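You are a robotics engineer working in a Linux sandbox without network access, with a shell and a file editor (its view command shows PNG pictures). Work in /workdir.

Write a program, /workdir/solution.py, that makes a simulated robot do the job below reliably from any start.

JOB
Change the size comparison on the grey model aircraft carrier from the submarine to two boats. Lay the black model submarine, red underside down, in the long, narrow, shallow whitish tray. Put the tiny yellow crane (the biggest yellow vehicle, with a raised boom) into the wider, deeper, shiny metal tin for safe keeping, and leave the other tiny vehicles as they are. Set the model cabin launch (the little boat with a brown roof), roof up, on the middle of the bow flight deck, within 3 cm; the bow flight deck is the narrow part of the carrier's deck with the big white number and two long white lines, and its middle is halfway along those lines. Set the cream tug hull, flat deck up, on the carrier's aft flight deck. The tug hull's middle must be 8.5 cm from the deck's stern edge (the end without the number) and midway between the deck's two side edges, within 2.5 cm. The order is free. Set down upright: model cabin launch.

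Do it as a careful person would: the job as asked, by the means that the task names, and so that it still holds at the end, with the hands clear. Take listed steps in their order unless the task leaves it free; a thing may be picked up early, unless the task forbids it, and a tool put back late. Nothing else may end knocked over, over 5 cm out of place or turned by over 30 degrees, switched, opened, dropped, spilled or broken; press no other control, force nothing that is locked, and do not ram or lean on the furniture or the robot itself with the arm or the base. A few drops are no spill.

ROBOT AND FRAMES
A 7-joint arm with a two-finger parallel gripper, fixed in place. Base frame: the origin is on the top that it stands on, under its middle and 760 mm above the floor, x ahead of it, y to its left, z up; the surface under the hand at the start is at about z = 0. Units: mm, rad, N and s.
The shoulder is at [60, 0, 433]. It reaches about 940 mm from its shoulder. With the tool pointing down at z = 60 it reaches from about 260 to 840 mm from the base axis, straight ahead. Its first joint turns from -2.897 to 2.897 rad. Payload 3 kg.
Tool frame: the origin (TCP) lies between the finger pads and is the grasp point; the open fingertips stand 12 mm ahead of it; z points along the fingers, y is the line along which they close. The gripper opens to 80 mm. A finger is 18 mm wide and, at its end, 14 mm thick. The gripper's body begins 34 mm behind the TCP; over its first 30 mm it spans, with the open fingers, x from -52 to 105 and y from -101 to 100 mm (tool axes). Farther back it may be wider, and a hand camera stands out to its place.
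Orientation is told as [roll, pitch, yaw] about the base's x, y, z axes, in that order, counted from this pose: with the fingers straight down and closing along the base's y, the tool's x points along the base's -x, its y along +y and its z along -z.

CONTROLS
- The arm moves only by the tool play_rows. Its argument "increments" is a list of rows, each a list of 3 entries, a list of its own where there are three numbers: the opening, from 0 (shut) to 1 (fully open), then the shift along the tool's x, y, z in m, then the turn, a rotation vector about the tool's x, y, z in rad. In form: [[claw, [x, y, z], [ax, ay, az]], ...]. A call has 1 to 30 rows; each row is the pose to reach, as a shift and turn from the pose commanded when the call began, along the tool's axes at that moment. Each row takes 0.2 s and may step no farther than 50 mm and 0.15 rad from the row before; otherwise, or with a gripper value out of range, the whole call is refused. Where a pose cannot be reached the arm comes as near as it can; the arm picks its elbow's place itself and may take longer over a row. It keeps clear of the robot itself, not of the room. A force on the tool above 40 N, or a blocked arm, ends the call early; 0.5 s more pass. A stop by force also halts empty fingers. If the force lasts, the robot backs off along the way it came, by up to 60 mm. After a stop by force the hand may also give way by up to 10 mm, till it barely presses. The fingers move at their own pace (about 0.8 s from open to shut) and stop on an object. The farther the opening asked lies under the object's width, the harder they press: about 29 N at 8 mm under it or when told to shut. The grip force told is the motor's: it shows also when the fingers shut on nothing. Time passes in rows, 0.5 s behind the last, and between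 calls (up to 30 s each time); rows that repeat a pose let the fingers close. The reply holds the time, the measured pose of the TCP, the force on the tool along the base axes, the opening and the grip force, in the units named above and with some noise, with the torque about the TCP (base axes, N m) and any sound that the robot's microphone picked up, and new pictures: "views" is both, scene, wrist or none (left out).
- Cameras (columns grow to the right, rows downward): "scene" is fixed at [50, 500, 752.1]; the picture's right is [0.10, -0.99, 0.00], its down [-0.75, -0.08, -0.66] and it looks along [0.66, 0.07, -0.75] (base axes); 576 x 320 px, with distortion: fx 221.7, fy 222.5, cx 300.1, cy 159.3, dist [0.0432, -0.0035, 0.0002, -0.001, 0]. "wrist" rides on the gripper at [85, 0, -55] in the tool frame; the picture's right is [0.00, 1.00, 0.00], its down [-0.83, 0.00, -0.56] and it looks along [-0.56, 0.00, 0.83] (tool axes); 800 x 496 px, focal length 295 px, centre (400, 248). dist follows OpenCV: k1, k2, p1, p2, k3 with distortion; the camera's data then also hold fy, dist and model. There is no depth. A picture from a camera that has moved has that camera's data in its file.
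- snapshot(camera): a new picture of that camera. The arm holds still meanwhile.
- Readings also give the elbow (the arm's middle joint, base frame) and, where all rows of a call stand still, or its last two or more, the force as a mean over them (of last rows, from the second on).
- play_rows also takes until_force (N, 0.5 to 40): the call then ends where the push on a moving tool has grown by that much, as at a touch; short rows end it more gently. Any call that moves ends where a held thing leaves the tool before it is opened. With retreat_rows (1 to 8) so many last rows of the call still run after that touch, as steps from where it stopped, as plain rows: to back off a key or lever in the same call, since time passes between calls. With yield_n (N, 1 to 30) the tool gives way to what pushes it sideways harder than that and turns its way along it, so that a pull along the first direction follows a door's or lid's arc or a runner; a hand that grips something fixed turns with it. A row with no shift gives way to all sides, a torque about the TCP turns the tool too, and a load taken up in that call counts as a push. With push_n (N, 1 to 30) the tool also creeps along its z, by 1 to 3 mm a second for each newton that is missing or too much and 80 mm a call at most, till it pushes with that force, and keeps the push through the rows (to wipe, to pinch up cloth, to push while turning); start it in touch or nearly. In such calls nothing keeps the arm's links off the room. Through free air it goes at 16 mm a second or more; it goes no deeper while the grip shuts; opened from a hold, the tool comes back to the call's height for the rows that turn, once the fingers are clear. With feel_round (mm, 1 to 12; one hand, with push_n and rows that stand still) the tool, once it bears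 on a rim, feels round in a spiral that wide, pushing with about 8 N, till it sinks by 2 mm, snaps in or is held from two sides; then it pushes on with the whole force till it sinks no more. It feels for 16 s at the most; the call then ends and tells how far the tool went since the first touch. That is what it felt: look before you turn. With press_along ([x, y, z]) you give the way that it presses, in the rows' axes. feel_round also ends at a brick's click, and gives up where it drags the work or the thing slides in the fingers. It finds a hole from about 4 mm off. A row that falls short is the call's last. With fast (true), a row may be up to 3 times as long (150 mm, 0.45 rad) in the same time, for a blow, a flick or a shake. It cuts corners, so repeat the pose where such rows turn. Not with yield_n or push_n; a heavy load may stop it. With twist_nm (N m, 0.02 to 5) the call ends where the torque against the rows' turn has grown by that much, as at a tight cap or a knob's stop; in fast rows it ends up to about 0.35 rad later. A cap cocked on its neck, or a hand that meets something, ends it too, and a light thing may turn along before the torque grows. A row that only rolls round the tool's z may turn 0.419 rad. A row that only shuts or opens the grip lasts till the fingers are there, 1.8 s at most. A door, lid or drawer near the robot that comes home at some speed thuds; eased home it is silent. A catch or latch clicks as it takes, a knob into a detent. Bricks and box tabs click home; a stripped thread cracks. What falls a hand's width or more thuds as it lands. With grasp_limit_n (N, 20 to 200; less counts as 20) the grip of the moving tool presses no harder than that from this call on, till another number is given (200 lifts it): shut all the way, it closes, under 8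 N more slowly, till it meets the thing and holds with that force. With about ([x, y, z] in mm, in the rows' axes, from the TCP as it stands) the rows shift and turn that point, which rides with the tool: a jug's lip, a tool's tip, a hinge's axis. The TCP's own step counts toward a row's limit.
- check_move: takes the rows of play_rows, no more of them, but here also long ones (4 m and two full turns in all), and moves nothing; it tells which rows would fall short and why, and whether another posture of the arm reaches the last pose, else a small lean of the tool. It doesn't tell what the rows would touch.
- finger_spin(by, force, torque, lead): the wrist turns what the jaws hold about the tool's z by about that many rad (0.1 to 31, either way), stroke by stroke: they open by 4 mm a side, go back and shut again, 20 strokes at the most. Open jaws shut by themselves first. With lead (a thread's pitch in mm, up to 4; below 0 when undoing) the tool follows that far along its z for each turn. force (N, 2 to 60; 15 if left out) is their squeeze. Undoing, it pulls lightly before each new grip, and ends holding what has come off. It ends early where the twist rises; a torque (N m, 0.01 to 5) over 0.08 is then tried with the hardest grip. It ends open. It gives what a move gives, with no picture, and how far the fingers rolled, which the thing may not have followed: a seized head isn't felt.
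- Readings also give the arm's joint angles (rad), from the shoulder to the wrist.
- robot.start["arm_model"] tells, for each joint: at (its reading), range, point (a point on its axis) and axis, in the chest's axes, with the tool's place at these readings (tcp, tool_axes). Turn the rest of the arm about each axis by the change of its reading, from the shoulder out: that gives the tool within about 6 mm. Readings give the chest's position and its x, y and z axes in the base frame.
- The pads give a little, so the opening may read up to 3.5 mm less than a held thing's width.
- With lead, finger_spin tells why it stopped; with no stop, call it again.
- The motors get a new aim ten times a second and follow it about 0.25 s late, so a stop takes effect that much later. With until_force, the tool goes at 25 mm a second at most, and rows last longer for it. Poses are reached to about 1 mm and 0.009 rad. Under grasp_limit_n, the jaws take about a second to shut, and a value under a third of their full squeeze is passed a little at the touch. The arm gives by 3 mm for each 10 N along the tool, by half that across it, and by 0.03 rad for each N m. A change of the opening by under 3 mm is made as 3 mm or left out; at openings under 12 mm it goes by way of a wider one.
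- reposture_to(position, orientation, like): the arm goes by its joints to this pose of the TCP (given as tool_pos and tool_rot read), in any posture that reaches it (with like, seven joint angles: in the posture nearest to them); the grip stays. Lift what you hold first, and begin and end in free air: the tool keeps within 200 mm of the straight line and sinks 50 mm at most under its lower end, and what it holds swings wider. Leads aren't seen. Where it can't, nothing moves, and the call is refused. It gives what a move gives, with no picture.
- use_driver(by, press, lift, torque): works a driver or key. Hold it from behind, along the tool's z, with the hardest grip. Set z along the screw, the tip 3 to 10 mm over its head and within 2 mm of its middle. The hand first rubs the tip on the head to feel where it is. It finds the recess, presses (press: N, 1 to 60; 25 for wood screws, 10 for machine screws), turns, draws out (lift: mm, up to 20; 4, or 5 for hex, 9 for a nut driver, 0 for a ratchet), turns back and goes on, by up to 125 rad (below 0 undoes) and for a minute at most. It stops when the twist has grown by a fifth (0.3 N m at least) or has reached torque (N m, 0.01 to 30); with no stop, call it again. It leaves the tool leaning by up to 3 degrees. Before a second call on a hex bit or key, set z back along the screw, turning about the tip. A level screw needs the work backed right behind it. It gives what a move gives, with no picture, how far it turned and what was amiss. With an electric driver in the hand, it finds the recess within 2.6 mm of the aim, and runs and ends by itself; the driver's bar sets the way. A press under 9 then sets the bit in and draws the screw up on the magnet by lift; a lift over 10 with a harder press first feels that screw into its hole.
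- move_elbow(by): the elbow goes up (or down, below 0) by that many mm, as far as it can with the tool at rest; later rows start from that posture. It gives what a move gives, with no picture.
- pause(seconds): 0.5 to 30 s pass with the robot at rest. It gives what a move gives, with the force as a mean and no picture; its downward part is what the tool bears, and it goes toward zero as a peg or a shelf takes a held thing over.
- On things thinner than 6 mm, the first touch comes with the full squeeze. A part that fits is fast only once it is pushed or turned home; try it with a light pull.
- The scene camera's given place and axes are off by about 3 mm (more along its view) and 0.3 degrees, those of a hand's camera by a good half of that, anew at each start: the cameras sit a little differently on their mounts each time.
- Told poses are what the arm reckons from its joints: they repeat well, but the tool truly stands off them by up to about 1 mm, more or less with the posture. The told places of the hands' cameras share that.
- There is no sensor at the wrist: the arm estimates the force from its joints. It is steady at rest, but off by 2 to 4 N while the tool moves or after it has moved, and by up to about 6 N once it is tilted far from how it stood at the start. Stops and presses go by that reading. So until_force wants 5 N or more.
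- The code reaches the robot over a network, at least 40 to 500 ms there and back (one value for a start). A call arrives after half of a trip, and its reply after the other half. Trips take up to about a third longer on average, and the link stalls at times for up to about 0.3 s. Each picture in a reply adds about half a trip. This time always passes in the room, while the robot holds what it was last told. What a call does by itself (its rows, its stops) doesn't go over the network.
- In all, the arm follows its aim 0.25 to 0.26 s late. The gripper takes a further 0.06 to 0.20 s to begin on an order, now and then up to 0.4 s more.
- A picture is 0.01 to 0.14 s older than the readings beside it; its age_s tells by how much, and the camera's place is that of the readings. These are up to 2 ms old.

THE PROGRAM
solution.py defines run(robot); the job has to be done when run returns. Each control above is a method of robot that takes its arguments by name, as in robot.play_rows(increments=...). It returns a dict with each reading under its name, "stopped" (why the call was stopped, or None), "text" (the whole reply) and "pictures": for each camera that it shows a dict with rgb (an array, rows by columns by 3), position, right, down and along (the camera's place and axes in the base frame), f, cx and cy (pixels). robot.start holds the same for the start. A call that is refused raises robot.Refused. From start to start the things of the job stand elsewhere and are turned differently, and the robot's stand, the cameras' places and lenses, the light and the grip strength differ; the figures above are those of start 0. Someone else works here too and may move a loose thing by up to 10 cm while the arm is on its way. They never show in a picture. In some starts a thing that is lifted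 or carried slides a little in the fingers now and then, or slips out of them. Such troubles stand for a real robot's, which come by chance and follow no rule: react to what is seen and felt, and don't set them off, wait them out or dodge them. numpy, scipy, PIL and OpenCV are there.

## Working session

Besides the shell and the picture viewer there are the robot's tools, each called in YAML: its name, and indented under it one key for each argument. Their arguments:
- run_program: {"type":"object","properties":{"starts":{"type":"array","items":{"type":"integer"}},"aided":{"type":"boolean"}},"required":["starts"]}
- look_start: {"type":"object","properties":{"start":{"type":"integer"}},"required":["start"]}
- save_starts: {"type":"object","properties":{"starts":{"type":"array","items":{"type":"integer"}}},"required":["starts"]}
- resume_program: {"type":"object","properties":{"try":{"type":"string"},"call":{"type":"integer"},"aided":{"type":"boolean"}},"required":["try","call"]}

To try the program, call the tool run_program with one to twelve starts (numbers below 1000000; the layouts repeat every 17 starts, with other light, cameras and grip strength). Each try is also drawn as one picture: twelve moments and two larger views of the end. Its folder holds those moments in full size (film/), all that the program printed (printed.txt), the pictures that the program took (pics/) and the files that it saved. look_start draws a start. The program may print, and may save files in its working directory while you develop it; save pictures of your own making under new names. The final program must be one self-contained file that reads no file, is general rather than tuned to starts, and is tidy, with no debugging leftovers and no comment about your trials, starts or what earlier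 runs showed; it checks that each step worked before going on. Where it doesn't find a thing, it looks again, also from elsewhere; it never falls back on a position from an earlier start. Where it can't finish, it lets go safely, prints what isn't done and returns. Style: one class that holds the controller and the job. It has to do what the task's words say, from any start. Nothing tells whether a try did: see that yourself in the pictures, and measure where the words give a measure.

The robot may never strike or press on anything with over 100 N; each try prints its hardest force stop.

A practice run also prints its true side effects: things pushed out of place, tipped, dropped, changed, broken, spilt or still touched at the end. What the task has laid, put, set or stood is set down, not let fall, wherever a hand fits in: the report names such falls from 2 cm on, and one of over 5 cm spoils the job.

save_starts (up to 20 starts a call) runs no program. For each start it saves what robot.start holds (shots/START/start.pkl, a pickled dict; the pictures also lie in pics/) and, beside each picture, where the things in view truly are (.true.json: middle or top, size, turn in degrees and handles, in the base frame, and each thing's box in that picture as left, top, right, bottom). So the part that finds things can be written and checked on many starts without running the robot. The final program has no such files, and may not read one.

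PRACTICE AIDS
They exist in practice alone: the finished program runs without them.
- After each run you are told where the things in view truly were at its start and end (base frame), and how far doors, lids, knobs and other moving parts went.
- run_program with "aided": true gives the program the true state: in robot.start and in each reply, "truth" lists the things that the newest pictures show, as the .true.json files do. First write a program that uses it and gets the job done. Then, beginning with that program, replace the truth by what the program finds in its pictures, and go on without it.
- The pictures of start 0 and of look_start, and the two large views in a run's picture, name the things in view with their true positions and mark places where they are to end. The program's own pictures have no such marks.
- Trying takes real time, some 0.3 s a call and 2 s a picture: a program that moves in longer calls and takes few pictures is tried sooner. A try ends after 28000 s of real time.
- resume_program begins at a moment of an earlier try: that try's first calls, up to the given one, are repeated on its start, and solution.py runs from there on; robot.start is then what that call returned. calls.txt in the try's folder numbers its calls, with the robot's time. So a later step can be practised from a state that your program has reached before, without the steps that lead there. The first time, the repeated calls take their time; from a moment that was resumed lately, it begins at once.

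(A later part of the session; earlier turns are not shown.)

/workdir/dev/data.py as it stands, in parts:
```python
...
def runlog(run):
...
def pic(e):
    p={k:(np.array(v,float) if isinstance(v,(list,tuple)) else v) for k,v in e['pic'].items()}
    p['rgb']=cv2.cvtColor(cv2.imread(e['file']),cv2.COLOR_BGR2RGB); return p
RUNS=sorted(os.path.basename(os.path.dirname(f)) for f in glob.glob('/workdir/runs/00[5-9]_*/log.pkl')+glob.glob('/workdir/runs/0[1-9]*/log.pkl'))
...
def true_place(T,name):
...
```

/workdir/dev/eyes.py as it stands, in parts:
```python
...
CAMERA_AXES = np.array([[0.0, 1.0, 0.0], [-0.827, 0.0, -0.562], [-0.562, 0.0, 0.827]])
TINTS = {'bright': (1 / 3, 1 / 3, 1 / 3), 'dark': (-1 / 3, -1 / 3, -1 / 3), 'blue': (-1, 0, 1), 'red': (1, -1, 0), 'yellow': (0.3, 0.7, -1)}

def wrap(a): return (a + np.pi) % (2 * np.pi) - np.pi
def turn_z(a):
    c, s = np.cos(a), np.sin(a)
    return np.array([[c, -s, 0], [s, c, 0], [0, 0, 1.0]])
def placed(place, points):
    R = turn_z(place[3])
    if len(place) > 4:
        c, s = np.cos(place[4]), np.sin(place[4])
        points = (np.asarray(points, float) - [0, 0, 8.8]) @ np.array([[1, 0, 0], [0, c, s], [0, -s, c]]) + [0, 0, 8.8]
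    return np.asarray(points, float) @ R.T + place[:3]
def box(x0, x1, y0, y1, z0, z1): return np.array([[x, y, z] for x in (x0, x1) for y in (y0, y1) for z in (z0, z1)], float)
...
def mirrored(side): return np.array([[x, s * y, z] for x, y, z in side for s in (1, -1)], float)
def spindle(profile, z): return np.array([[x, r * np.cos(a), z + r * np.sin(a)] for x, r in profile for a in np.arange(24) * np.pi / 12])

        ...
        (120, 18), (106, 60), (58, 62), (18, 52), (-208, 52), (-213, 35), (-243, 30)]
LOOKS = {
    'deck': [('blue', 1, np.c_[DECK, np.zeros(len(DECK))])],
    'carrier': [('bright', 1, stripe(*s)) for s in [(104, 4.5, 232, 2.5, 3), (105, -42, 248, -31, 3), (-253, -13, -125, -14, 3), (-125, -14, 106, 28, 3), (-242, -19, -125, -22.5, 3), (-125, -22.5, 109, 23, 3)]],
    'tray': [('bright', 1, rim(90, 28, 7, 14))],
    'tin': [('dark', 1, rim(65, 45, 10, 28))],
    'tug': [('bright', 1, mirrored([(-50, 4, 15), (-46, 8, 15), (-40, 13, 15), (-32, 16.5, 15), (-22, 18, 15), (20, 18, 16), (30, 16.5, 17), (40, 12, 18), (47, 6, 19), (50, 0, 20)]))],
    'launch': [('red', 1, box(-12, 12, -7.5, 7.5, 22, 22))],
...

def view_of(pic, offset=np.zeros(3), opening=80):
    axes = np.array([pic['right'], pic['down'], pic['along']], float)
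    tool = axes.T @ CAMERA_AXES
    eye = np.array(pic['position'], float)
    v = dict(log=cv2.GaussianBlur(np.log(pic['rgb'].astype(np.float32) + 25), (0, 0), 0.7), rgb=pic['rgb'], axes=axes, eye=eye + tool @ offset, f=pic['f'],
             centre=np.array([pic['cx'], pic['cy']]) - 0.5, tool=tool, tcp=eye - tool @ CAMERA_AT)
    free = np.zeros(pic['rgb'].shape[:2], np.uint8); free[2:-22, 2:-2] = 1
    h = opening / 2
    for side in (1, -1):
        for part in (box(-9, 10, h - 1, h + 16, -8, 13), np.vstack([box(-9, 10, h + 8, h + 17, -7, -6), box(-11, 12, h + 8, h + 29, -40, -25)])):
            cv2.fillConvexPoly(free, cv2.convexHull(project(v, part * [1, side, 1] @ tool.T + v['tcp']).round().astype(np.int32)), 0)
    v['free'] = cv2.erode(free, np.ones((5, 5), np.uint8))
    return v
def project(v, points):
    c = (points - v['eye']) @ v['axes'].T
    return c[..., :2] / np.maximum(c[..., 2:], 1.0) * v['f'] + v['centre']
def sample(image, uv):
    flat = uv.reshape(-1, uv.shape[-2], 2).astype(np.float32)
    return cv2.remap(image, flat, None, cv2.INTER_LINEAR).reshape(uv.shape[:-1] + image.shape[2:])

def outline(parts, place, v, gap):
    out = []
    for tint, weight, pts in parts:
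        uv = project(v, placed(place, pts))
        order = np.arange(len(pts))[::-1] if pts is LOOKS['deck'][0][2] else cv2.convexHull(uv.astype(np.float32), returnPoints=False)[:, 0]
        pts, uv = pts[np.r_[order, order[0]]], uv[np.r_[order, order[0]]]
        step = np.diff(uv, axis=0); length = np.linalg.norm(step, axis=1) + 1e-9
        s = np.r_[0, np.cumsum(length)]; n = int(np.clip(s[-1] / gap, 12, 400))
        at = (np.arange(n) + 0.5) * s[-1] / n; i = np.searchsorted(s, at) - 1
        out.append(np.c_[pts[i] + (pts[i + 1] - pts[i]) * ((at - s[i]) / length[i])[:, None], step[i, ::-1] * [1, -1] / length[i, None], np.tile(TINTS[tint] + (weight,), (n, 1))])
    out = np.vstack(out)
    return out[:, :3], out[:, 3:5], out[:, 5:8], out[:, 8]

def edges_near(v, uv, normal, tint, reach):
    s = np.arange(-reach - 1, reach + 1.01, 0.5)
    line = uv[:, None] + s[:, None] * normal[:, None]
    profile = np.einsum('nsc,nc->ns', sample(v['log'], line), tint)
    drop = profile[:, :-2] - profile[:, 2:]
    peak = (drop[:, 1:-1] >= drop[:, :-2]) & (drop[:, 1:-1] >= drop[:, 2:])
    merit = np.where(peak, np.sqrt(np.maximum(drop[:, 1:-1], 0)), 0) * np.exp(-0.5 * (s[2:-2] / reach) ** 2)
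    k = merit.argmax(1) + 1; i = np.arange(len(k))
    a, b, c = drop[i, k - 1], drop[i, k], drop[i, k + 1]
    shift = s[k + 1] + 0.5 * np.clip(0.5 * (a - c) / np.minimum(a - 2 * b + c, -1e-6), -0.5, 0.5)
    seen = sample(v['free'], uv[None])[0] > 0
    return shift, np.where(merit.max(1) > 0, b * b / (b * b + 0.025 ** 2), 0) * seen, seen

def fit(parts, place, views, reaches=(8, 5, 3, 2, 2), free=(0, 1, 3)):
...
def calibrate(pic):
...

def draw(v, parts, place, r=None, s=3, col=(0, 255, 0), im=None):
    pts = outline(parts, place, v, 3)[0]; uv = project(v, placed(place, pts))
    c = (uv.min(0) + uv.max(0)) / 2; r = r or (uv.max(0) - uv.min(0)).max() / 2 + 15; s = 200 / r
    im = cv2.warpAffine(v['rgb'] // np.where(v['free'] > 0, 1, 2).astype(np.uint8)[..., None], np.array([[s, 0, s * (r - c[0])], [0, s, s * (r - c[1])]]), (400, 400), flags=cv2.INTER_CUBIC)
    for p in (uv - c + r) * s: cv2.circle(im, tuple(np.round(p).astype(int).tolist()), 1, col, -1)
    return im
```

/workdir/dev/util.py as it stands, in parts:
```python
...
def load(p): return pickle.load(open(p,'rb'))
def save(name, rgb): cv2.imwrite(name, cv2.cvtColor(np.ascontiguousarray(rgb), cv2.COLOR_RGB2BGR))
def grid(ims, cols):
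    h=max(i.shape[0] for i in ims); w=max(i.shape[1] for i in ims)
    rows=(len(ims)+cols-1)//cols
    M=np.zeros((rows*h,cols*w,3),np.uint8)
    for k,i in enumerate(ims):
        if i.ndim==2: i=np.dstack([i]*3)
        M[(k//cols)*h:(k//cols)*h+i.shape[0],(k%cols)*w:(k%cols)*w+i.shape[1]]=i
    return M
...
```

View /tmp/a.png

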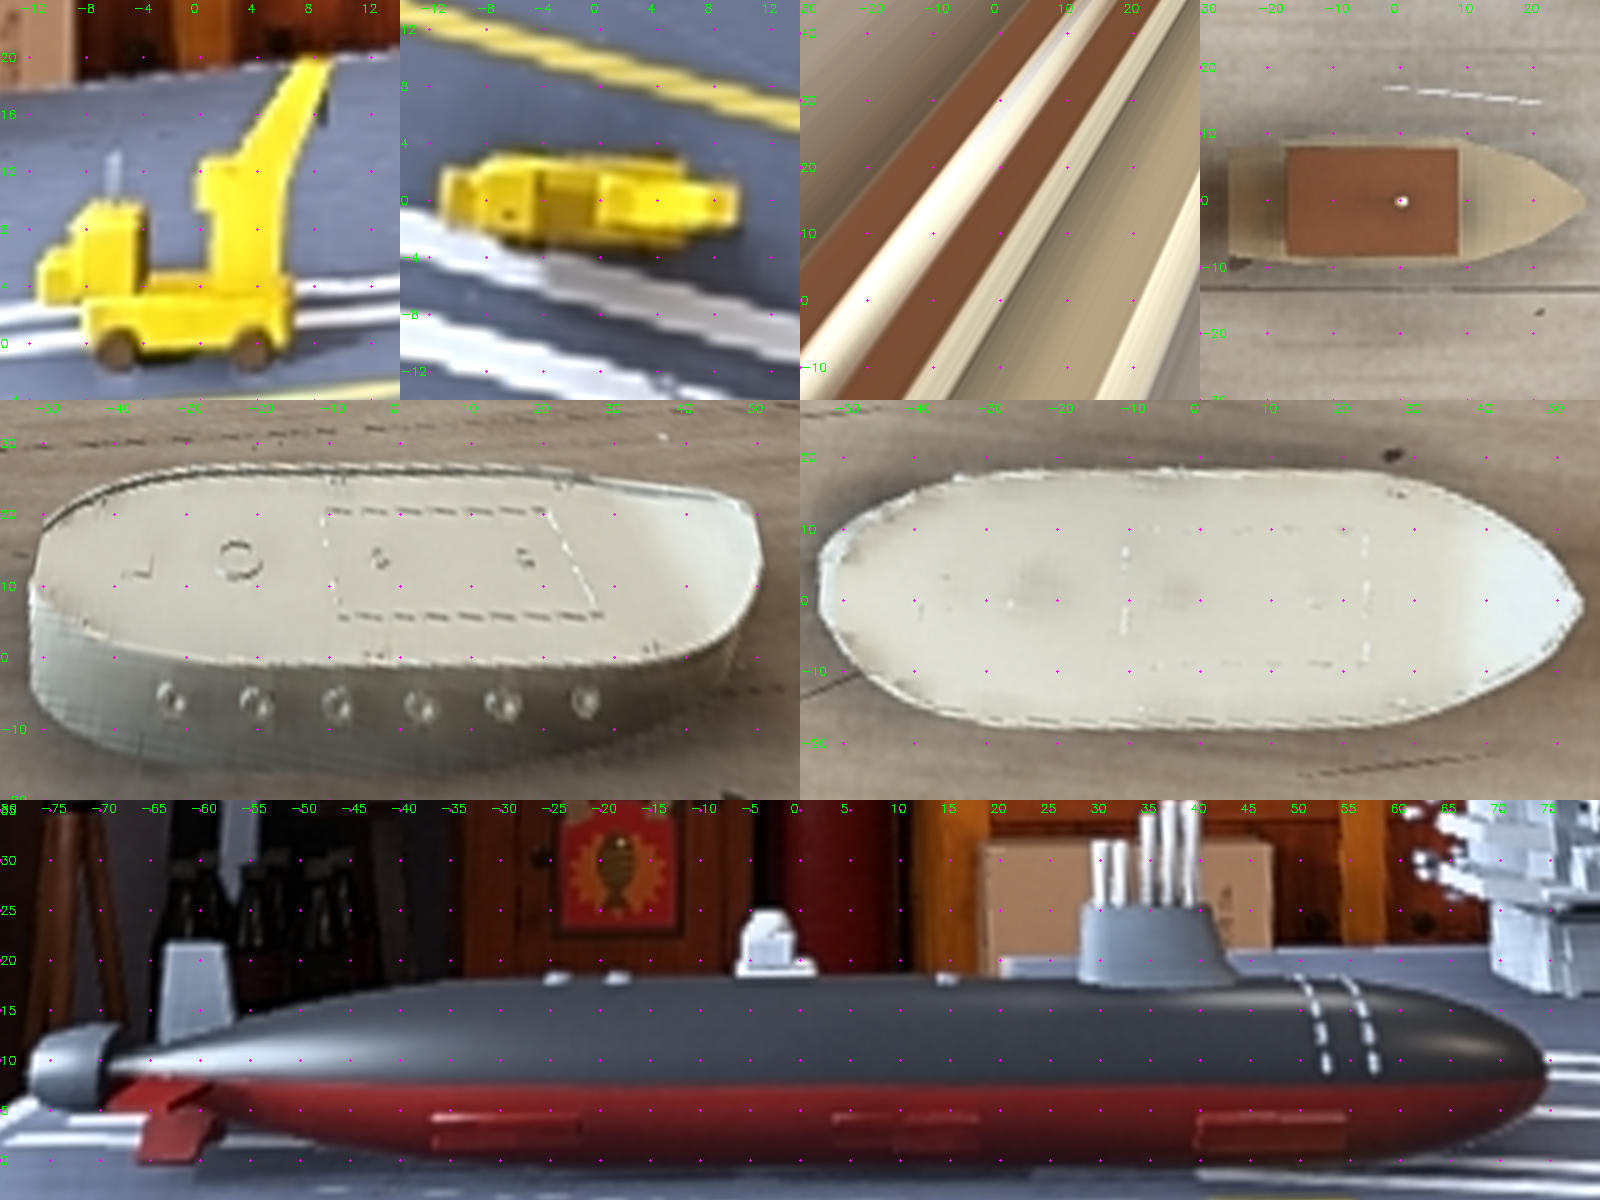

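```bash
cd /workdir/dev; python3 - <<'EOF'
s=open('eyes.py').read()
a=s.index("    'tug': [("); b=s.index("}\n\ndef view_of")
s=s[:a]+"""    'tug': [('bright', 1, mirrored([(-51, 5, 14), (-46, 9, 14), (-40, 13.5, 14), (-32, 16.8, 14), (-22, 18, 14), (20, 18, 14), (30, 16.8, 15), (40, 12.3, 17), (47, 6, 19), (50.5, 0, 20)]))],
    'launch': [('red', 1, box(-12, 12, -7.5, 7.5, 22, 22))],
    'submarine': [('dark', 1, spindle(HULL, 8.8)), ('red', 1, box(-63, -56, -12, 12, 8.8, 8.8))],
}
HULL_POINTS = spindle(HULL, 8.8)
PAINT = {
    'submarine': [('dark', HULL_POINTS[HULL_POINTS[:, 2] > 8.79]), ('red', HULL_POINTS[HULL_POINTS[:, 2] < 8.81]),
                  ('dark', box(30, 43, -1.8, 1.8, 17.6, 25)), ('bright', box(30.5, 41, -0.8, 0.8, 25, 34))],
    'crane': [('yellow', box(-7, 7, -3, 3, 1, 5)), ('yellow', box(-9.5, -3, -2.4, 2.4, 4, 9)), ('yellow', box(1, 6, -2, 2, 5, 13)),
              ('yellow', np.vstack([box(3.5, 7, -1.6, 1.6, 13, 13), box(7.5, 9.5, -1.4, 1.4, 20, 20)]))],
"""+s[b:]
s=s.replace("LOOKS = {","HULL = [(-68, 1), (-59, 3.2), (-49, 6), (-41, 7.8), (-32, 8.8), (55, 8.8), (63, 7.5), (70, 4.8), (75, 0.5)]\nLOOKS = {")
s=s.replace("box(-11, 12, h + 8, h + 29, -40, -25)","box(-11, 12, h + 3, h + 29, -40, -22)")
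s=s.replace("def draw(",'''def rectified(v, origin, shape, res, z):
    ys, xs = np.mgrid[:shape[0], :shape[1]] * res
    uv = project(v, np.stack([xs + origin[0], ys + origin[1], np.full(shape, z)], -1)).astype(np.float32)
    detail = res * v['f'] / abs(v['eye'][2] - z)
    log = cv2.GaussianBlur(v['log'], (0, 0), max(0.5 * detail, 0.3))
    return cv2.remap(log, uv, None, cv2.INTER_LINEAR), cv2.erode(cv2.remap(v['free'], uv, None, cv2.INTER_NEAREST), np.ones((3, 3), np.uint8))

def candidates(parts, views, z, low, high, res, count=6, turns=2 * np.pi):
    above = dict(eye=np.array([0, 0, 1e5]), axes=np.diag([1.0, 1.0, -1.0]), f=1e5 / res, centre=np.zeros(2))
    pts, normal, tint, _ = outline(parts, np.zeros(4), above, 1)
    keep = np.all(tint == tint[0], axis=1); pts, normal = pts[keep], normal[keep]
    shape = tuple(np.ceil((np.array(high) - low) / res).astype(int)[::-1])
    field, count_seen = np.zeros(shape + (2,), np.float32), np.zeros(shape, np.float32)
    for v in views:
        log, free = rectified(v, low, shape, res, z + np.median(pts[:, 2]))
        level = cv2.GaussianBlur(log @ tint[0].astype(np.float32), (0, 0), 0.7)
        g = -np.dstack(np.gradient(level)[::-1])
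        field += g / np.sqrt((g ** 2).sum(2, keepdims=True) + 0.03 ** 2) * free[..., None]; count_seen += free
    field /= np.maximum(count_seen, 1)[..., None]
    r = int(np.linalg.norm(pts[:, :2], axis=1).max() / res) + 2
    best, best_yaw = np.full(shape, -1, np.float32), np.zeros(shape)
    for yaw in np.linspace(0, turns, int(turns * r / 2) + 4, endpoint=False):
        R = turn_z(yaw)[:2, :2]; ij = np.round(pts[:, :2] @ R.T / res).astype(int) + r
        kernel = np.zeros((2 * r + 1, 2 * r + 1, 2), np.float32); np.add.at(kernel, (ij[:, 1], ij[:, 0]), normal @ R.T / len(pts))
        score = sum(cv2.filter2D(field[..., k], -1, kernel[..., k], borderType=cv2.BORDER_CONSTANT) for k in (0, 1))
        best_yaw[score > best] = yaw; best = np.maximum(best, score)
    ys, xs = np.nonzero((best == maximum_filter(best, 7)) & (best > 0.1))
    return [(np.array([low[0] + xs[k] * res, low[1] + ys[k] * res, z, best_yaw[ys[k], xs[k]]]), best[ys[k], xs[k]]) for k in np.argsort(-best[ys, xs])[:count]]

def likeness(name, place, v, margin=12):
    """Returns a function that tells how well the thing, painted at a place, covers the pixels of its colours."""
    uv = project(v, placed(place[:4], box(-75, 75, -26, 26, 0, 34) if name == 'submarine' else box(-20, 20, -20, 20, 0, 21)))
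    lo = np.floor(uv.min(0)); size = tuple((2 * np.clip(uv.max(0) - lo, 4, 500)).astype(int).tolist())
    M = np.c_[2 * np.eye(2), -2 * lo]
    log = cv2.warpAffine(v['log'], M, size, flags=cv2.INTER_LINEAR); free = cv2.warpAffine(v['free'], M, size, flags=cv2.INTER_NEAREST)
    level = {k: log @ np.float32(t) for k, t in TINTS.items()}
    if not free.any(): return lambda p: (0.0, 0.0)
    if name == 'crane':
        maps = {'yellow': np.tanh((level['yellow'] - np.median(level['yellow'][free > 0]) - 0.45) / 0.2)}
    else:
        hull = np.median(sample(v['log'], project(v, placed(place[:4], np.linspace((-30, 0, 8.8), (25, 0, 8.8), 20)))[None])[0], 0)
        red = np.tanh((level['red'] - min(hull @ TINTS['red'], 0.1) - 0.22) / 0.1); dark = np.tanh((level['dark'] - hull @ TINTS['dark'] + 0.45) / 0.15)
        maps = {'red': red, 'dark': np.minimum(dark, -red), 'bright': np.minimum(-dark, 0.5)}
    tints = list(maps); stack = np.stack([np.zeros_like(log[..., 0])] + [maps[t] * free for t in tints])
    scale = (np.linalg.norm(v['eye'] - place[:3]) / v['f'] / 2) ** 2
    def score(p):
        label = np.zeros(stack.shape[1:], np.uint8)
        parts = [(t, placed(p, pts)) for t, pts in PAINT[name]]
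        for t, pts in sorted(parts, key=lambda part: -np.linalg.norm(part[1].mean(0) - v['eye'])):
            cv2.fillConvexPoly(label, cv2.convexHull(np.round((project(v, pts) - lo) * 32).astype(np.int32)), 1 + tints.index(t), shift=4)
        i, j = np.nonzero(label)
        return stack[label[i, j], i, j].sum() * scale, free[i, j].sum() * scale
    return score

def climb(score, place, steps):
    best = score(place)
    for size in (1, 0.5, 0.25):
        for _ in range(8):
            tries = [place + sign * size * step for step in steps for sign in (1, -1)]
            scores = [score(p) for p in tries]
            if max(scores) <= best: break
            place, best = tries[int(np.argmax(scores))], max(scores)
    return place, best

def draw(''')
open('eyes.py','w').write(s)
EOF
cat > t3.py <<'EOF'
from data import *; from eyes import *; from util import save, grid
import sys,time
np.set_printoptions(suppress=True, linewidth=200, precision=2)
def views(L,tag,off): return [view_of(pic(e),off,e['state']['gripper_width']) for e in L if e['tag']==tag]
if __name__=='__main__':
  for name,z,res,turns in [('deck',82,7,2*np.pi),('tray',0,2.5,np.pi),('tin',0,3,np.pi),('tug',0,2.5,2*np.pi),('launch',0,1.8,np.pi)]:
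    if name not in sys.argv: continue
    print(name); t0=time.time()
    for run in RUNS[4:]:
        L=runlog(run); off,q=calibrate(pic(L[1])); V=views(L,'survey',off)
        t=true_place(L[2]['truth'],'carrier' if name=='deck' else name)
        C=candidates(LOOKS[name],V,z,(50,-650),(1100,950),res,5,turns); good=[];bad=[]
        for p,s in C:
            p2,sc,seen=fit(LOOKS[name],p,V,(10,6,3,2) if name=='deck' else (4,3,2))
            if name=='deck': p2,sc,seen=fit(LOOKS['carrier'],p2,V,(3,2,2))
            (good if np.linalg.norm(p2[:2]-t[:2])<12 else bad).append((round(float(s),2),round(sc,2),round(seen,1),(p2-t)[:2].round().tolist(),round(np.degrees(wrap((p2[3]-t[3])*2*np.pi/turns)))))
        print(run[4:],good[:1],max(bad,key=lambda b:b[0]+b[1]) if bad else '')
    print('time',(time.time()-t0)/len(RUNS[4:]))
EOF
python3 t3.py deck tray launch > /tmp/o1.txt & python3 t3.py tin tug > /tmp/o2.txt; wait; cat /tmp/o1.txt /tmp/o2.txt | sed 's/np.float64//g; s/\.0\([],]\)/\1/g; s/[()]//g; s/, / /g'
```

```text
deck
start0 [] 0.4 0.25 2.3 [-46 -95] 178
start1 [] 0.4 0.2 2.3 [-66 -64] -3
start14 [] 0.41 0.22 2.2 [-46 -95] 178
start15 [] 0.37 0.34 1.5 [-60 96] 179
start2 [] 0.42 0.27 2.1 [-46 -104] 178
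start3 [] 0.4 0.21 2.1 [-45 -93] 178
start5 [] 0.38 0.27 1.6 [-68 12] 179
start8 [] 0.41 0.2 1.7 [-116 -6] 2
start14 [] 0.44 0.2 2.2 [-71 -51] 2
start15 [] 0.38 0.36 2.2 [-47 -22] 180
start18 [] 0.46 0.18 2.3 [-72 -54] 2
start21 [] 0.36 0.31 2.0 [-71 19] -1
start23 [] 0.42 0.22 2.0 [-64 -34] 2
start24 [] 0.39 0.37 2.2 [-46 -28] 179
start26 [] 0.42 0.25 2.1 [-71 -40] 2
start27 [] 0.44 0.19 2.3 [-43 -135] -179
start28 [] 0.43 0.21 2.4 [-43 -133] -177
start29 [] 0.43 0.21 2.4 [-42 -136] -179
start30 [] 0.47 0.28 1.8 [-54 21] 179
start33 [] 0.41 0.24 2.3 [-45 -137] -179
time 0.7423281073570251
tray
start0 [] 0.56 0.36 1.9 [257 467] -14
start1 [] 0.65 0.43 1.5 [-80 419] 30
start14 [] 0.6 0.49 0.9 [-137 -610] -122
start15 [] 0.58 0.45 0.9 [-38 -621] 172
start2 [] 0.56 0.48 1.9 [270 -504] -30
start3 [] 0.62 0.42 0.9 [-152 -663] 170
start5 [] 0.57 0.44 1.7 [395 -362] -19
start8 [] 0.57 0.39 2.1 [191 -166] -37
start14 [0.62 0.64 1.7 [1 0] 0] 0.65 0.39 1.3 [-60 422] 83
start15 [] 0.69 0.43 1.4 [-32 400] 13
start18 [] 0.68 0.4 1.5 [-79 422] 29
start21 [] 0.67 0.42 1.3 [-59 432] 94
start23 [] 0.6 0.46 1.9 [251 -488] -1
start24 [] 0.69 0.41 1.3 [-52 462] 19
start26 [0.75 0.75 1.7 [-1 0] 1] 0.58 0.56 1.7 [-0 -16] 1
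start27 [] 0.6 0.51 0.8 [-105 -553] -166
start28 [0.59 0.58 2.0 [-0 1] 0] 0.58 0.44 0.9 [-55 -630] 179
start29 [] 0.6 0.48 0.9 [-111 -550] 180
start30 [] 0.64 0.45 3.0 [255 343] 15
start33 [] 0.6 0.52 0.8 [-93 -607] 162
time 1.6201051950454712
launch
start0 [0.85 0.85 1.9 [0 4] 0] 0.58 0.49 2.5 [297 -74] -2
start1 [0.81 0.55 2.0 [2 2] 1] 0.59 0.47 1.9 [308 332] 4
start14 [0.84 0.68 1.9 [-0 5] -1] 0.6 0.43 2.4 [105 -125] -2
start15 [0.84 0.64 1.9 [-1 5] 0] 0.58 0.5 2.0 [329 77] 9
start2 [0.87 0.8 1.9 [-1 5] 0] 0.59 0.53 0.9 [127 373] 2
start3 [0.78 0.46 1.9 [3 1] 4] 0.65 0.55 1.9 [342 -11] -2
start5 [0.76 0.69 1.9 [3 4] 1] 0.73 0.57 0.9 [-145 -412] 88
start8 [0.81 0.65 3.0 [1 6] 1] 0.71 0.37 0.9 [-342 -454] -121
start14 [0.84 0.75 1.9 [-0 5] 3] 0.58 0.46 2.3 [105 -126] -6
start15 [0.85 0.7 1.0 [-2 4] 1] 0.6 0.56 1.9 [330 78] 9
start18 [] 0.54 0.47 3.0 [309 158] -6
start21 [0.87 0.81 1.9 [2 3] 2] 0.64 0.54 1.9 [159 -46] -3
start23 [0.83 0.66 1.9 [-0 5] -1] 0.59 0.61 1.9 [313 -133] 0
start24 [0.84 0.76 1.9 [-2 5] 2] 0.6 0.49 1.9 [89 124] 1
start26 [0.83 0.81 1.9 [-0 5] 3] 0.64 0.63 1.9 [90 -85] -2
start27 [0.83 0.73 1.9 [0 6] 1] 0.6 0.5 1.9 [330 -128] -1
start28 [0.8 0.52 2.0 [-0 6] -2] 0.54 0.53 0.9 [-314 -776] -165
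start29 [0.8 0.61 1.9 [2 3] 2] 0.62 0.59 0.9 [476 -927] -148
start30 [0.82 0.69 2.0 [3 5] 0] 0.68 0.61 0.9 [-330 -466] -54
start33 [0.83 0.72 2.0 [-1 5] -1] 0.62 0.61 1.9 [172 158] -2
time 0.8202241897583008
tin
start0 [0.69 0.39 1.9 [-2 6] 0] 0.74 0.39 1.9 [8 -15] 0
start1 [] 0.52 0.39 0.9 [-147 -841] 165
start14 [0.58 0.29 1.9 [-1 10] -2] 0.58 0.33 1.8 [4 -26] 0
start15 [] 0.65 0.43 1.9 [-5 -22] -1
start2 [] 0.64 0.43 0.9 [-189 -956] 0
start3 [] 0.66 0.4 0.9 [-44 -937] 174
start5 [] 0.6 0.53 0.9 [-204 -710] -179
start8 [] 0.58 0.55 0.9 [-323 -714] 30
start14 [] 0.66 0.4 0.9 [35 -869] -22
start15 [0.67 0.49 1.9 [-4 -10] -1] 0.64 0.41 0.9 [19 -901] 12
start18 [] 0.55 0.31 1.9 [1 -14] -6
start21 [0.72 0.5 1.4 [1 -10] -1] 0.64 0.39 0.9 [82 -851] 165
start23 [] 0.74 0.36 1.9 [-8 -20] 2
start24 [] 0.65 0.49 1.4 [-2 -14] 0
start26 [] 0.71 0.35 1.9 [5 -11] 4
start27 [0.6 0.38 1.6 [-5 9] 1] 0.58 0.38 1.6 [2 -26] 0
start28 [] 0.65 0.44 0.9 [-108 -924] 23
start29 [] 0.69 0.42 0.9 [-156 -985] 16
start30 [] 0.53 0.52 0.9 [-159 -663] 152
start33 [] 0.62 0.29 1.9 [152 -745] 139
time 0.9678270101547242
tug
start0 [] 0.79 0.42 1.6 [-103 -86] 6
start1 [0.96 0.61 1.9 [-0 -6] -178] 0.76 0.38 1.9 [216 -872] -5
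start14 [0.91 0.62 1.9 [-0 4] -180] 0.8 0.39 1.6 [-186 -28] 6
start15 [] 0.81 0.39 1.6 [-119 -100] 6
start2 [] 0.73 0.42 2.1 [198 -940] -3
start3 [0.94 0.59 1.3 [2 -4] -1] 0.72 0.27 1.8 [136 -1017] 163
start5 [0.9 0.64 3.0 [-2 2] 0] 0.82 0.48 0.9 [-505 -778] -1
start8 [0.96 0.72 2.6 [-2 1] 1] 0.79 0.39 0.9 [-530 -803] -2
start14 [0.92 0.68 1.8 [-0 2] 0] 0.81 0.42 1.5 [-187 -27] 6
start15 [] 0.8 0.48 0.9 [-150 141] 174
start18 [0.96 0.64 1.9 [-0 2] 180] 0.77 0.47 0.9 [-125 206] 172
start21 [0.93 0.78 1.8 [2 -2] 0] 0.78 0.52 0.9 [-137 251] 171
start23 [] 0.79 0.35 1.2 [-111 -5] 6
start24 [0.91 0.65 1.9 [-2 -4] 180] 0.77 0.52 0.8 [-175 296] -8
start26 [] 0.79 0.37 0.8 [-138 24] 6
start27 [] 0.81 0.38 1.2 [-71 11] 7
start28 [0.93 0.58 1.2 [3 -5] -178] 0.76 0.5 0.9 [-193 145] 174
start29 [] 0.77 0.55 0.9 [-136 174] 174
start30 [0.89 0.69 3.0 [-1 0] 0] 0.78 0.41 0.9 [-509 -743] -13
start33 [] 0.79 0.37 1.3 [-111 -111] -171
time 1.5192402482032776
```

```bash
cd /workdir/dev; cat > t4.py <<'EOF'
from t3 import *
ims=[]
for run in ['006_start0','007_start18','007_start23','007_start27','007_start30','006_start8']:
    L=runlog(run); off,q=calibrate(pic(L[1])); V=views(L,'survey',off)
    for name in ('tray','tin','tug'):
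        t=true_place(L[2]['truth'],name)
        for v in V[1:]:
            ims.append(cv2.resize(draw(v,LOOKS[name],t,col=(0,255,0)),(260,260),interpolation=cv2.INTER_AREA))
save('/tmp/a.png',grid(ims,6))
EOF
python3 t4.py
```

```text
(no output)
```

View /tmp/a.png

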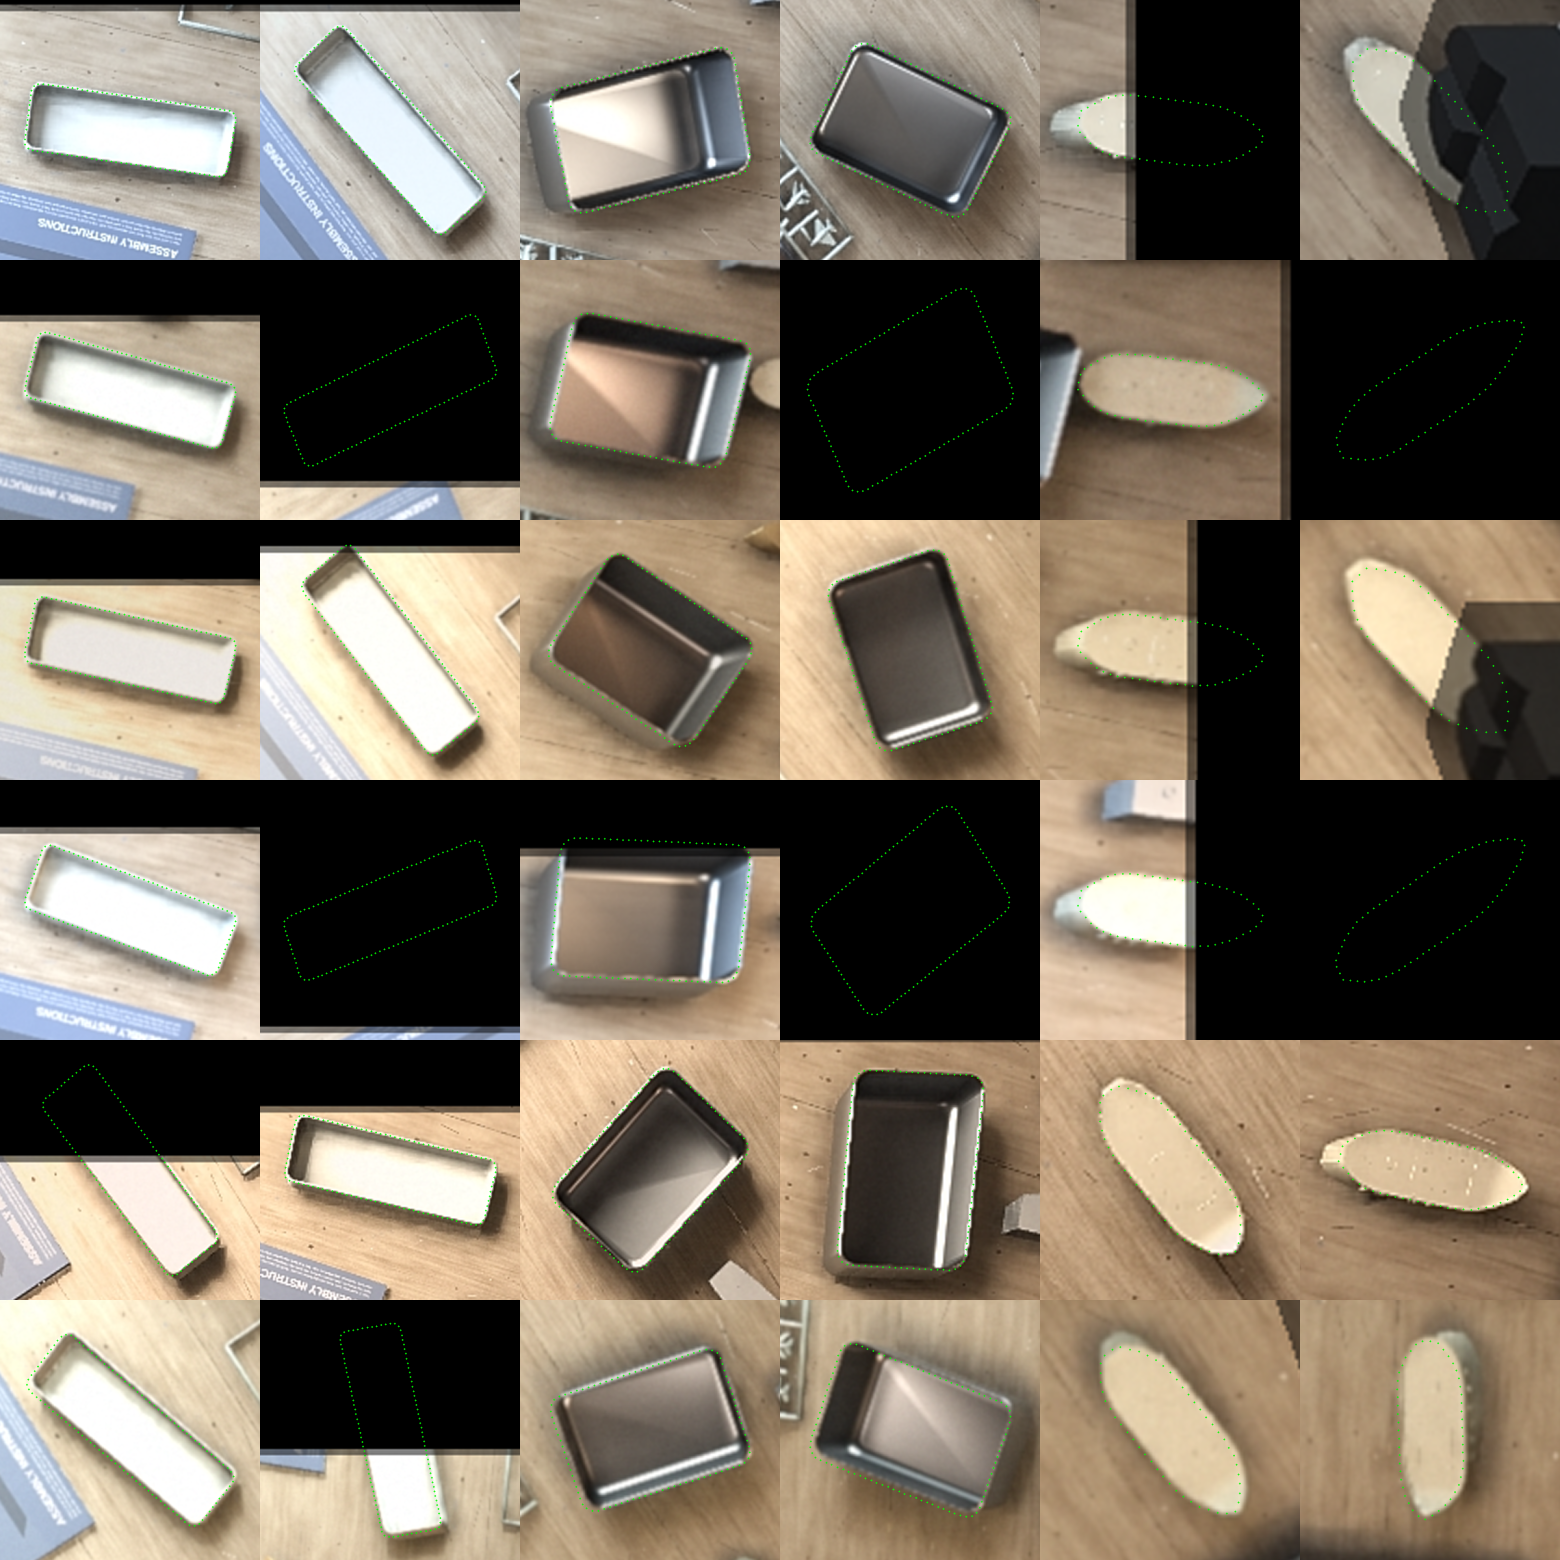

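```bash
cd /workdir/dev; python3 - <<'EOF'
s=open('eyes.py').read()
s=s.replace("'yellow': (0.3, 0.7, -1)}","'yellow': (0.3, 0.7, -1), 'any': (0, 0, 0)}")
s=s.replace("'tin': [('dark', 1,","'tin': [('any', 1,")
s=s.replace("""order = np.arange(len(pts))[::-1] if pts is LOOKS['deck'][0][2] else cv2.convexHull(uv.astype(np.float32), returnPoints=False)[:, 0]
""","""order = np.arange(len(pts)) if tint == 'blue' else cv2.convexHull(uv.astype(np.float32), returnPoints=False)[:, 0]
        if cv2.contourArea(uv[order].astype(np.float32), oriented=True) < 0: order = order[::-1]
""")
s=s.replace("""    profile = np.einsum('nsc,nc->ns', sample(v['log'], line), tint)
    drop = profile[:, :-2] - profile[:, 2:]
""","""    profile = sample(v['log'], line)
    drop = profile[:, :-2] - profile[:, 2:]
    drop = np.einsum('nsc,nc->ns', drop, tint) if tint.any() else np.sqrt(np.mean(drop ** 2, 2))
""")
s=s.replace("def candidates(parts, views, z, low, high, res, count=6, turns=2 * np.pi):","def candidates(parts, views, z, low, high, res, count=6, turns=2 * np.pi, signed=True):")
s=s.replace("""        level = cv2.GaussianBlur(log @ tint[0].astype(np.float32), (0, 0), 0.7)
        g = -np.dstack(np.gradient(level)[::-1])
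        field += g / np.sqrt((g ** 2).sum(2, keepdims=True) + 0.03 ** 2) * free[..., None]; count_seen += free
""","""        gy, gx = np.gradient(cv2.GaussianBlur(log, (0, 0), 0.7), axis=(0, 1)); g = -(gx + 1j * gy)
        g = g @ tint[0] if signed else np.mean(g * g, 2)
        g *= free / (np.hypot(np.abs(g), SIG) if signed else np.abs(g) + SIG ** 2)
        field += np.dstack([g.real, g.imag]); count_seen += free
""")
s=s.replace("np.add.at(kernel, (ij[:, 1], ij[:, 0]), normal @ R.T / len(pts))","n = (normal @ R.T @ [1, 1j]) ** (1 if signed else 2); np.add.at(kernel, (ij[:, 1], ij[:, 0]), np.c_[n.real, n.imag] / len(pts))")
s=s.replace("def rectified(","SIG = 0.04\ndef rectified(")
open('eyes.py','w').write(s)
s=open('t3.py').read()
s=s.replace("res,5,turns)","res,6,turns,name not in ('tray','tin'))").replace("('tray',0,2.5,np.pi),('tin',0,3,np.pi)","('tray',0,2,np.pi),('tin',0,2,np.pi)")
s=s.replace("round(float(s),2),round(sc,2),round(seen,1),(p2-t)[:2].round().tolist(),round(np.degrees(wrap((p2[3]-t[3])*2*np.pi/turns))))","round(float(s)*100),round(sc*100),int(np.linalg.norm((p2-t)[:2])),round(np.degrees(wrap((p2[3]-t[3])*2*np.pi/turns))))")
s=s.replace("print(run[4:],good[:1],max(bad,key=lambda b:b[0]+b[1]) if bad else '')","print(run[9:]+':',*(good[0] if good else 'X'),'/',*(max(bad,key=lambda b:b[0]+b[1])[:3] if bad else ''),end=' | ')")
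open('t3.py','w').write(s)
EOF
python3 t3.py deck tray > /tmp/o1.txt & python3 t3.py tin tug launch > /tmp/o2.txt; wait; cat /tmp/o1.txt /tmp/o2.txt; python3 -c "
from data import *; from util import *
save('/tmp/a.png',grid([load(f'/workdir/shots/{n}/start.pkl')['pictures']['scene']['rgb'] for n in (1,2,4,5,8,9,11,13,16)],3))"
```

```text
deck
0: 73 36 6 2 / 34 19 191 | 1: 81 42 5 0 / 36 22 117 | 14: 71 32 8 0 / 33 19 190 | 15: 73 46 6 1 / 35 22 156 | 2: 67 44 6 1 / 56 17 81 | 3: 64 24 9 2 / 54 16 82 | 5: 75 87 3 0 / 52 20 66 | 8: 76 66 4 0 / 50 20 74 | 14: 79 48 8 1 / 41 16 72 | 15: 82 89 2 0 / 60 30 38 | 18: 86 72 1 0 / 44 18 161 | 21: 82 79 2 0 / 64 15 75 | 23: 73 37 7 1 / 61 20 71 | 24: 79 82 3 0 / 64 18 49 | 26: 74 38 8 1 / 64 13 82 | 27: 73 36 8 1 / 63 8 68 | 28: 79 57 0 -1 / 63 14 53 | 29: 82 32 5 1 / 63 16 66 | 30: 84 78 2 0 / 58 13 47 | 33: 73 80 2 0 / 62 16 70 | time 0.7720559120178223
tray
0: 83 69 0 0 / 71 58 14 | 1: 79 62 4 2 / 61 25 12 | 14: 70 62 0 0 / 59 46 21 | 15: 86 67 2 1 / 74 57 20 | 2: 88 68 1 0 / 67 37 12 | 3: 71 57 3 -1 / 55 42 18 | 5: 86 63 2 0 / 75 48 14 | 8: 83 49 2 -1 / 41 46 376 | 14: 61 64 0 0 / 61 47 22 | 15: 80 72 2 1 / 75 60 14 | 18: 79 53 0 1 / 69 12 677 | 21: 64 59 1 0 / 64 44 20 | 23: 80 46 0 0 / 71 42 12 | 24: 76 64 3 0 / 69 50 12 | 26: 73 75 0 1 / 47 32 15 | 27: 66 57 1 0 / 54 44 22 | 28: 67 58 0 0 / 51 33 21 | 29: 74 65 1 1 / 61 50 18 | 30: 86 67 1 1 / 76 53 18 | 33: 91 64 1 1 / 73 24 13 | time 2.9416527271270754
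tin
0: 80 58 2 2 / 49 45 29 | 1: 72 47 5 -4 / 52 44 15 | 14: 79 67 1 0 / 61 55 16 | 15: 82 74 2 0 / 49 43 806 | 2: 76 62 0 -1 / 52 57 12 | 3: 72 58 5 0 / 45 39 857 | 5: 79 60 3 -1 / 43 60 738 | 8: 74 51 2 2 / 45 61 784 | 14: 84 69 1 -1 / 65 59 14 | 15: 86 72 2 0 / 48 44 901 | 18: 82 67 2 -1 / 55 41 15 | 21: 87 66 0 -1 / 61 55 16 | 23: 85 62 1 0 / 61 41 15 | 24: 81 67 4 1 / 64 54 12 | 26: 68 63 1 1 / 44 48 194 | 27: 71 63 3 1 / 48 46 766 | 28: 78 61 3 -2 / 44 59 136 | 29: 73 59 3 1 / 44 44 875 | 30: 85 54 0 1 / 45 60 682 | 33: 79 77 1 0 / 47 44 797 | time 2.5076648235321044
tug
0: X / 76 42 133 | 1: 95 61 6 -178 / 76 33 102 | 14: 89 62 3 -180 / 78 39 188 | 15: X / 78 39 155 | 2: X / 70 42 960 | 3: 92 59 4 -1 / 69 27 1025 | 5: 88 64 2 0 / 79 44 936 | 8: 94 72 2 1 / 76 40 968 | 14: 90 68 2 0 / 79 42 189 | 15: X / 77 48 205 | 18: 94 64 2 180 / 74 44 241 | 21: 91 78 2 0 / 75 52 286 | 23: X / 77 35 110 | 24: 89 65 5 180 / 74 52 343 | 26: X / 76 37 139 | 27: 67 75 6 -179 / 79 39 71 | 28: 91 58 6 -178 / 73 52 241 | 29: X / 73 51 220 | 30: 87 69 0 0 / 78 38 165 | 33: X / 76 36 156 | time 1.594442856311798
launch
0: 80 85 4 0 / 54 49 306 | 1: 75 55 2 1 / 53 47 452 | 14: 78 68 5 -1 / 55 43 163 | 15: 79 64 5 0 / 53 50 338 | 2: 82 80 4 0 / 54 53 393 | 3: 71 46 3 4 / 61 55 342 | 5: 69 70 5 0 / 72 50 444 | 8: 76 65 5 1 / 72 48 582 | 14: 78 75 4 3 / 53 46 163 | 15: 79 70 4 1 / 55 56 339 | 18: X / 49 47 347 | 21: 83 81 2 2 / 59 54 165 | 23: 78 66 4 -1 / 54 61 340 | 24: 78 76 4 2 / 55 49 152 | 26: 76 81 5 3 / 59 63 124 | 27: 77 73 6 1 / 54 50 354 | 28: 74 52 5 -2 / 46 46 838 | 29: 73 61 3 2 / 54 59 1042 | 30: 76 69 5 0 / 66 61 570 | 33: 77 72 4 -1 / 57 61 233 | time 0.8906654477119446
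```

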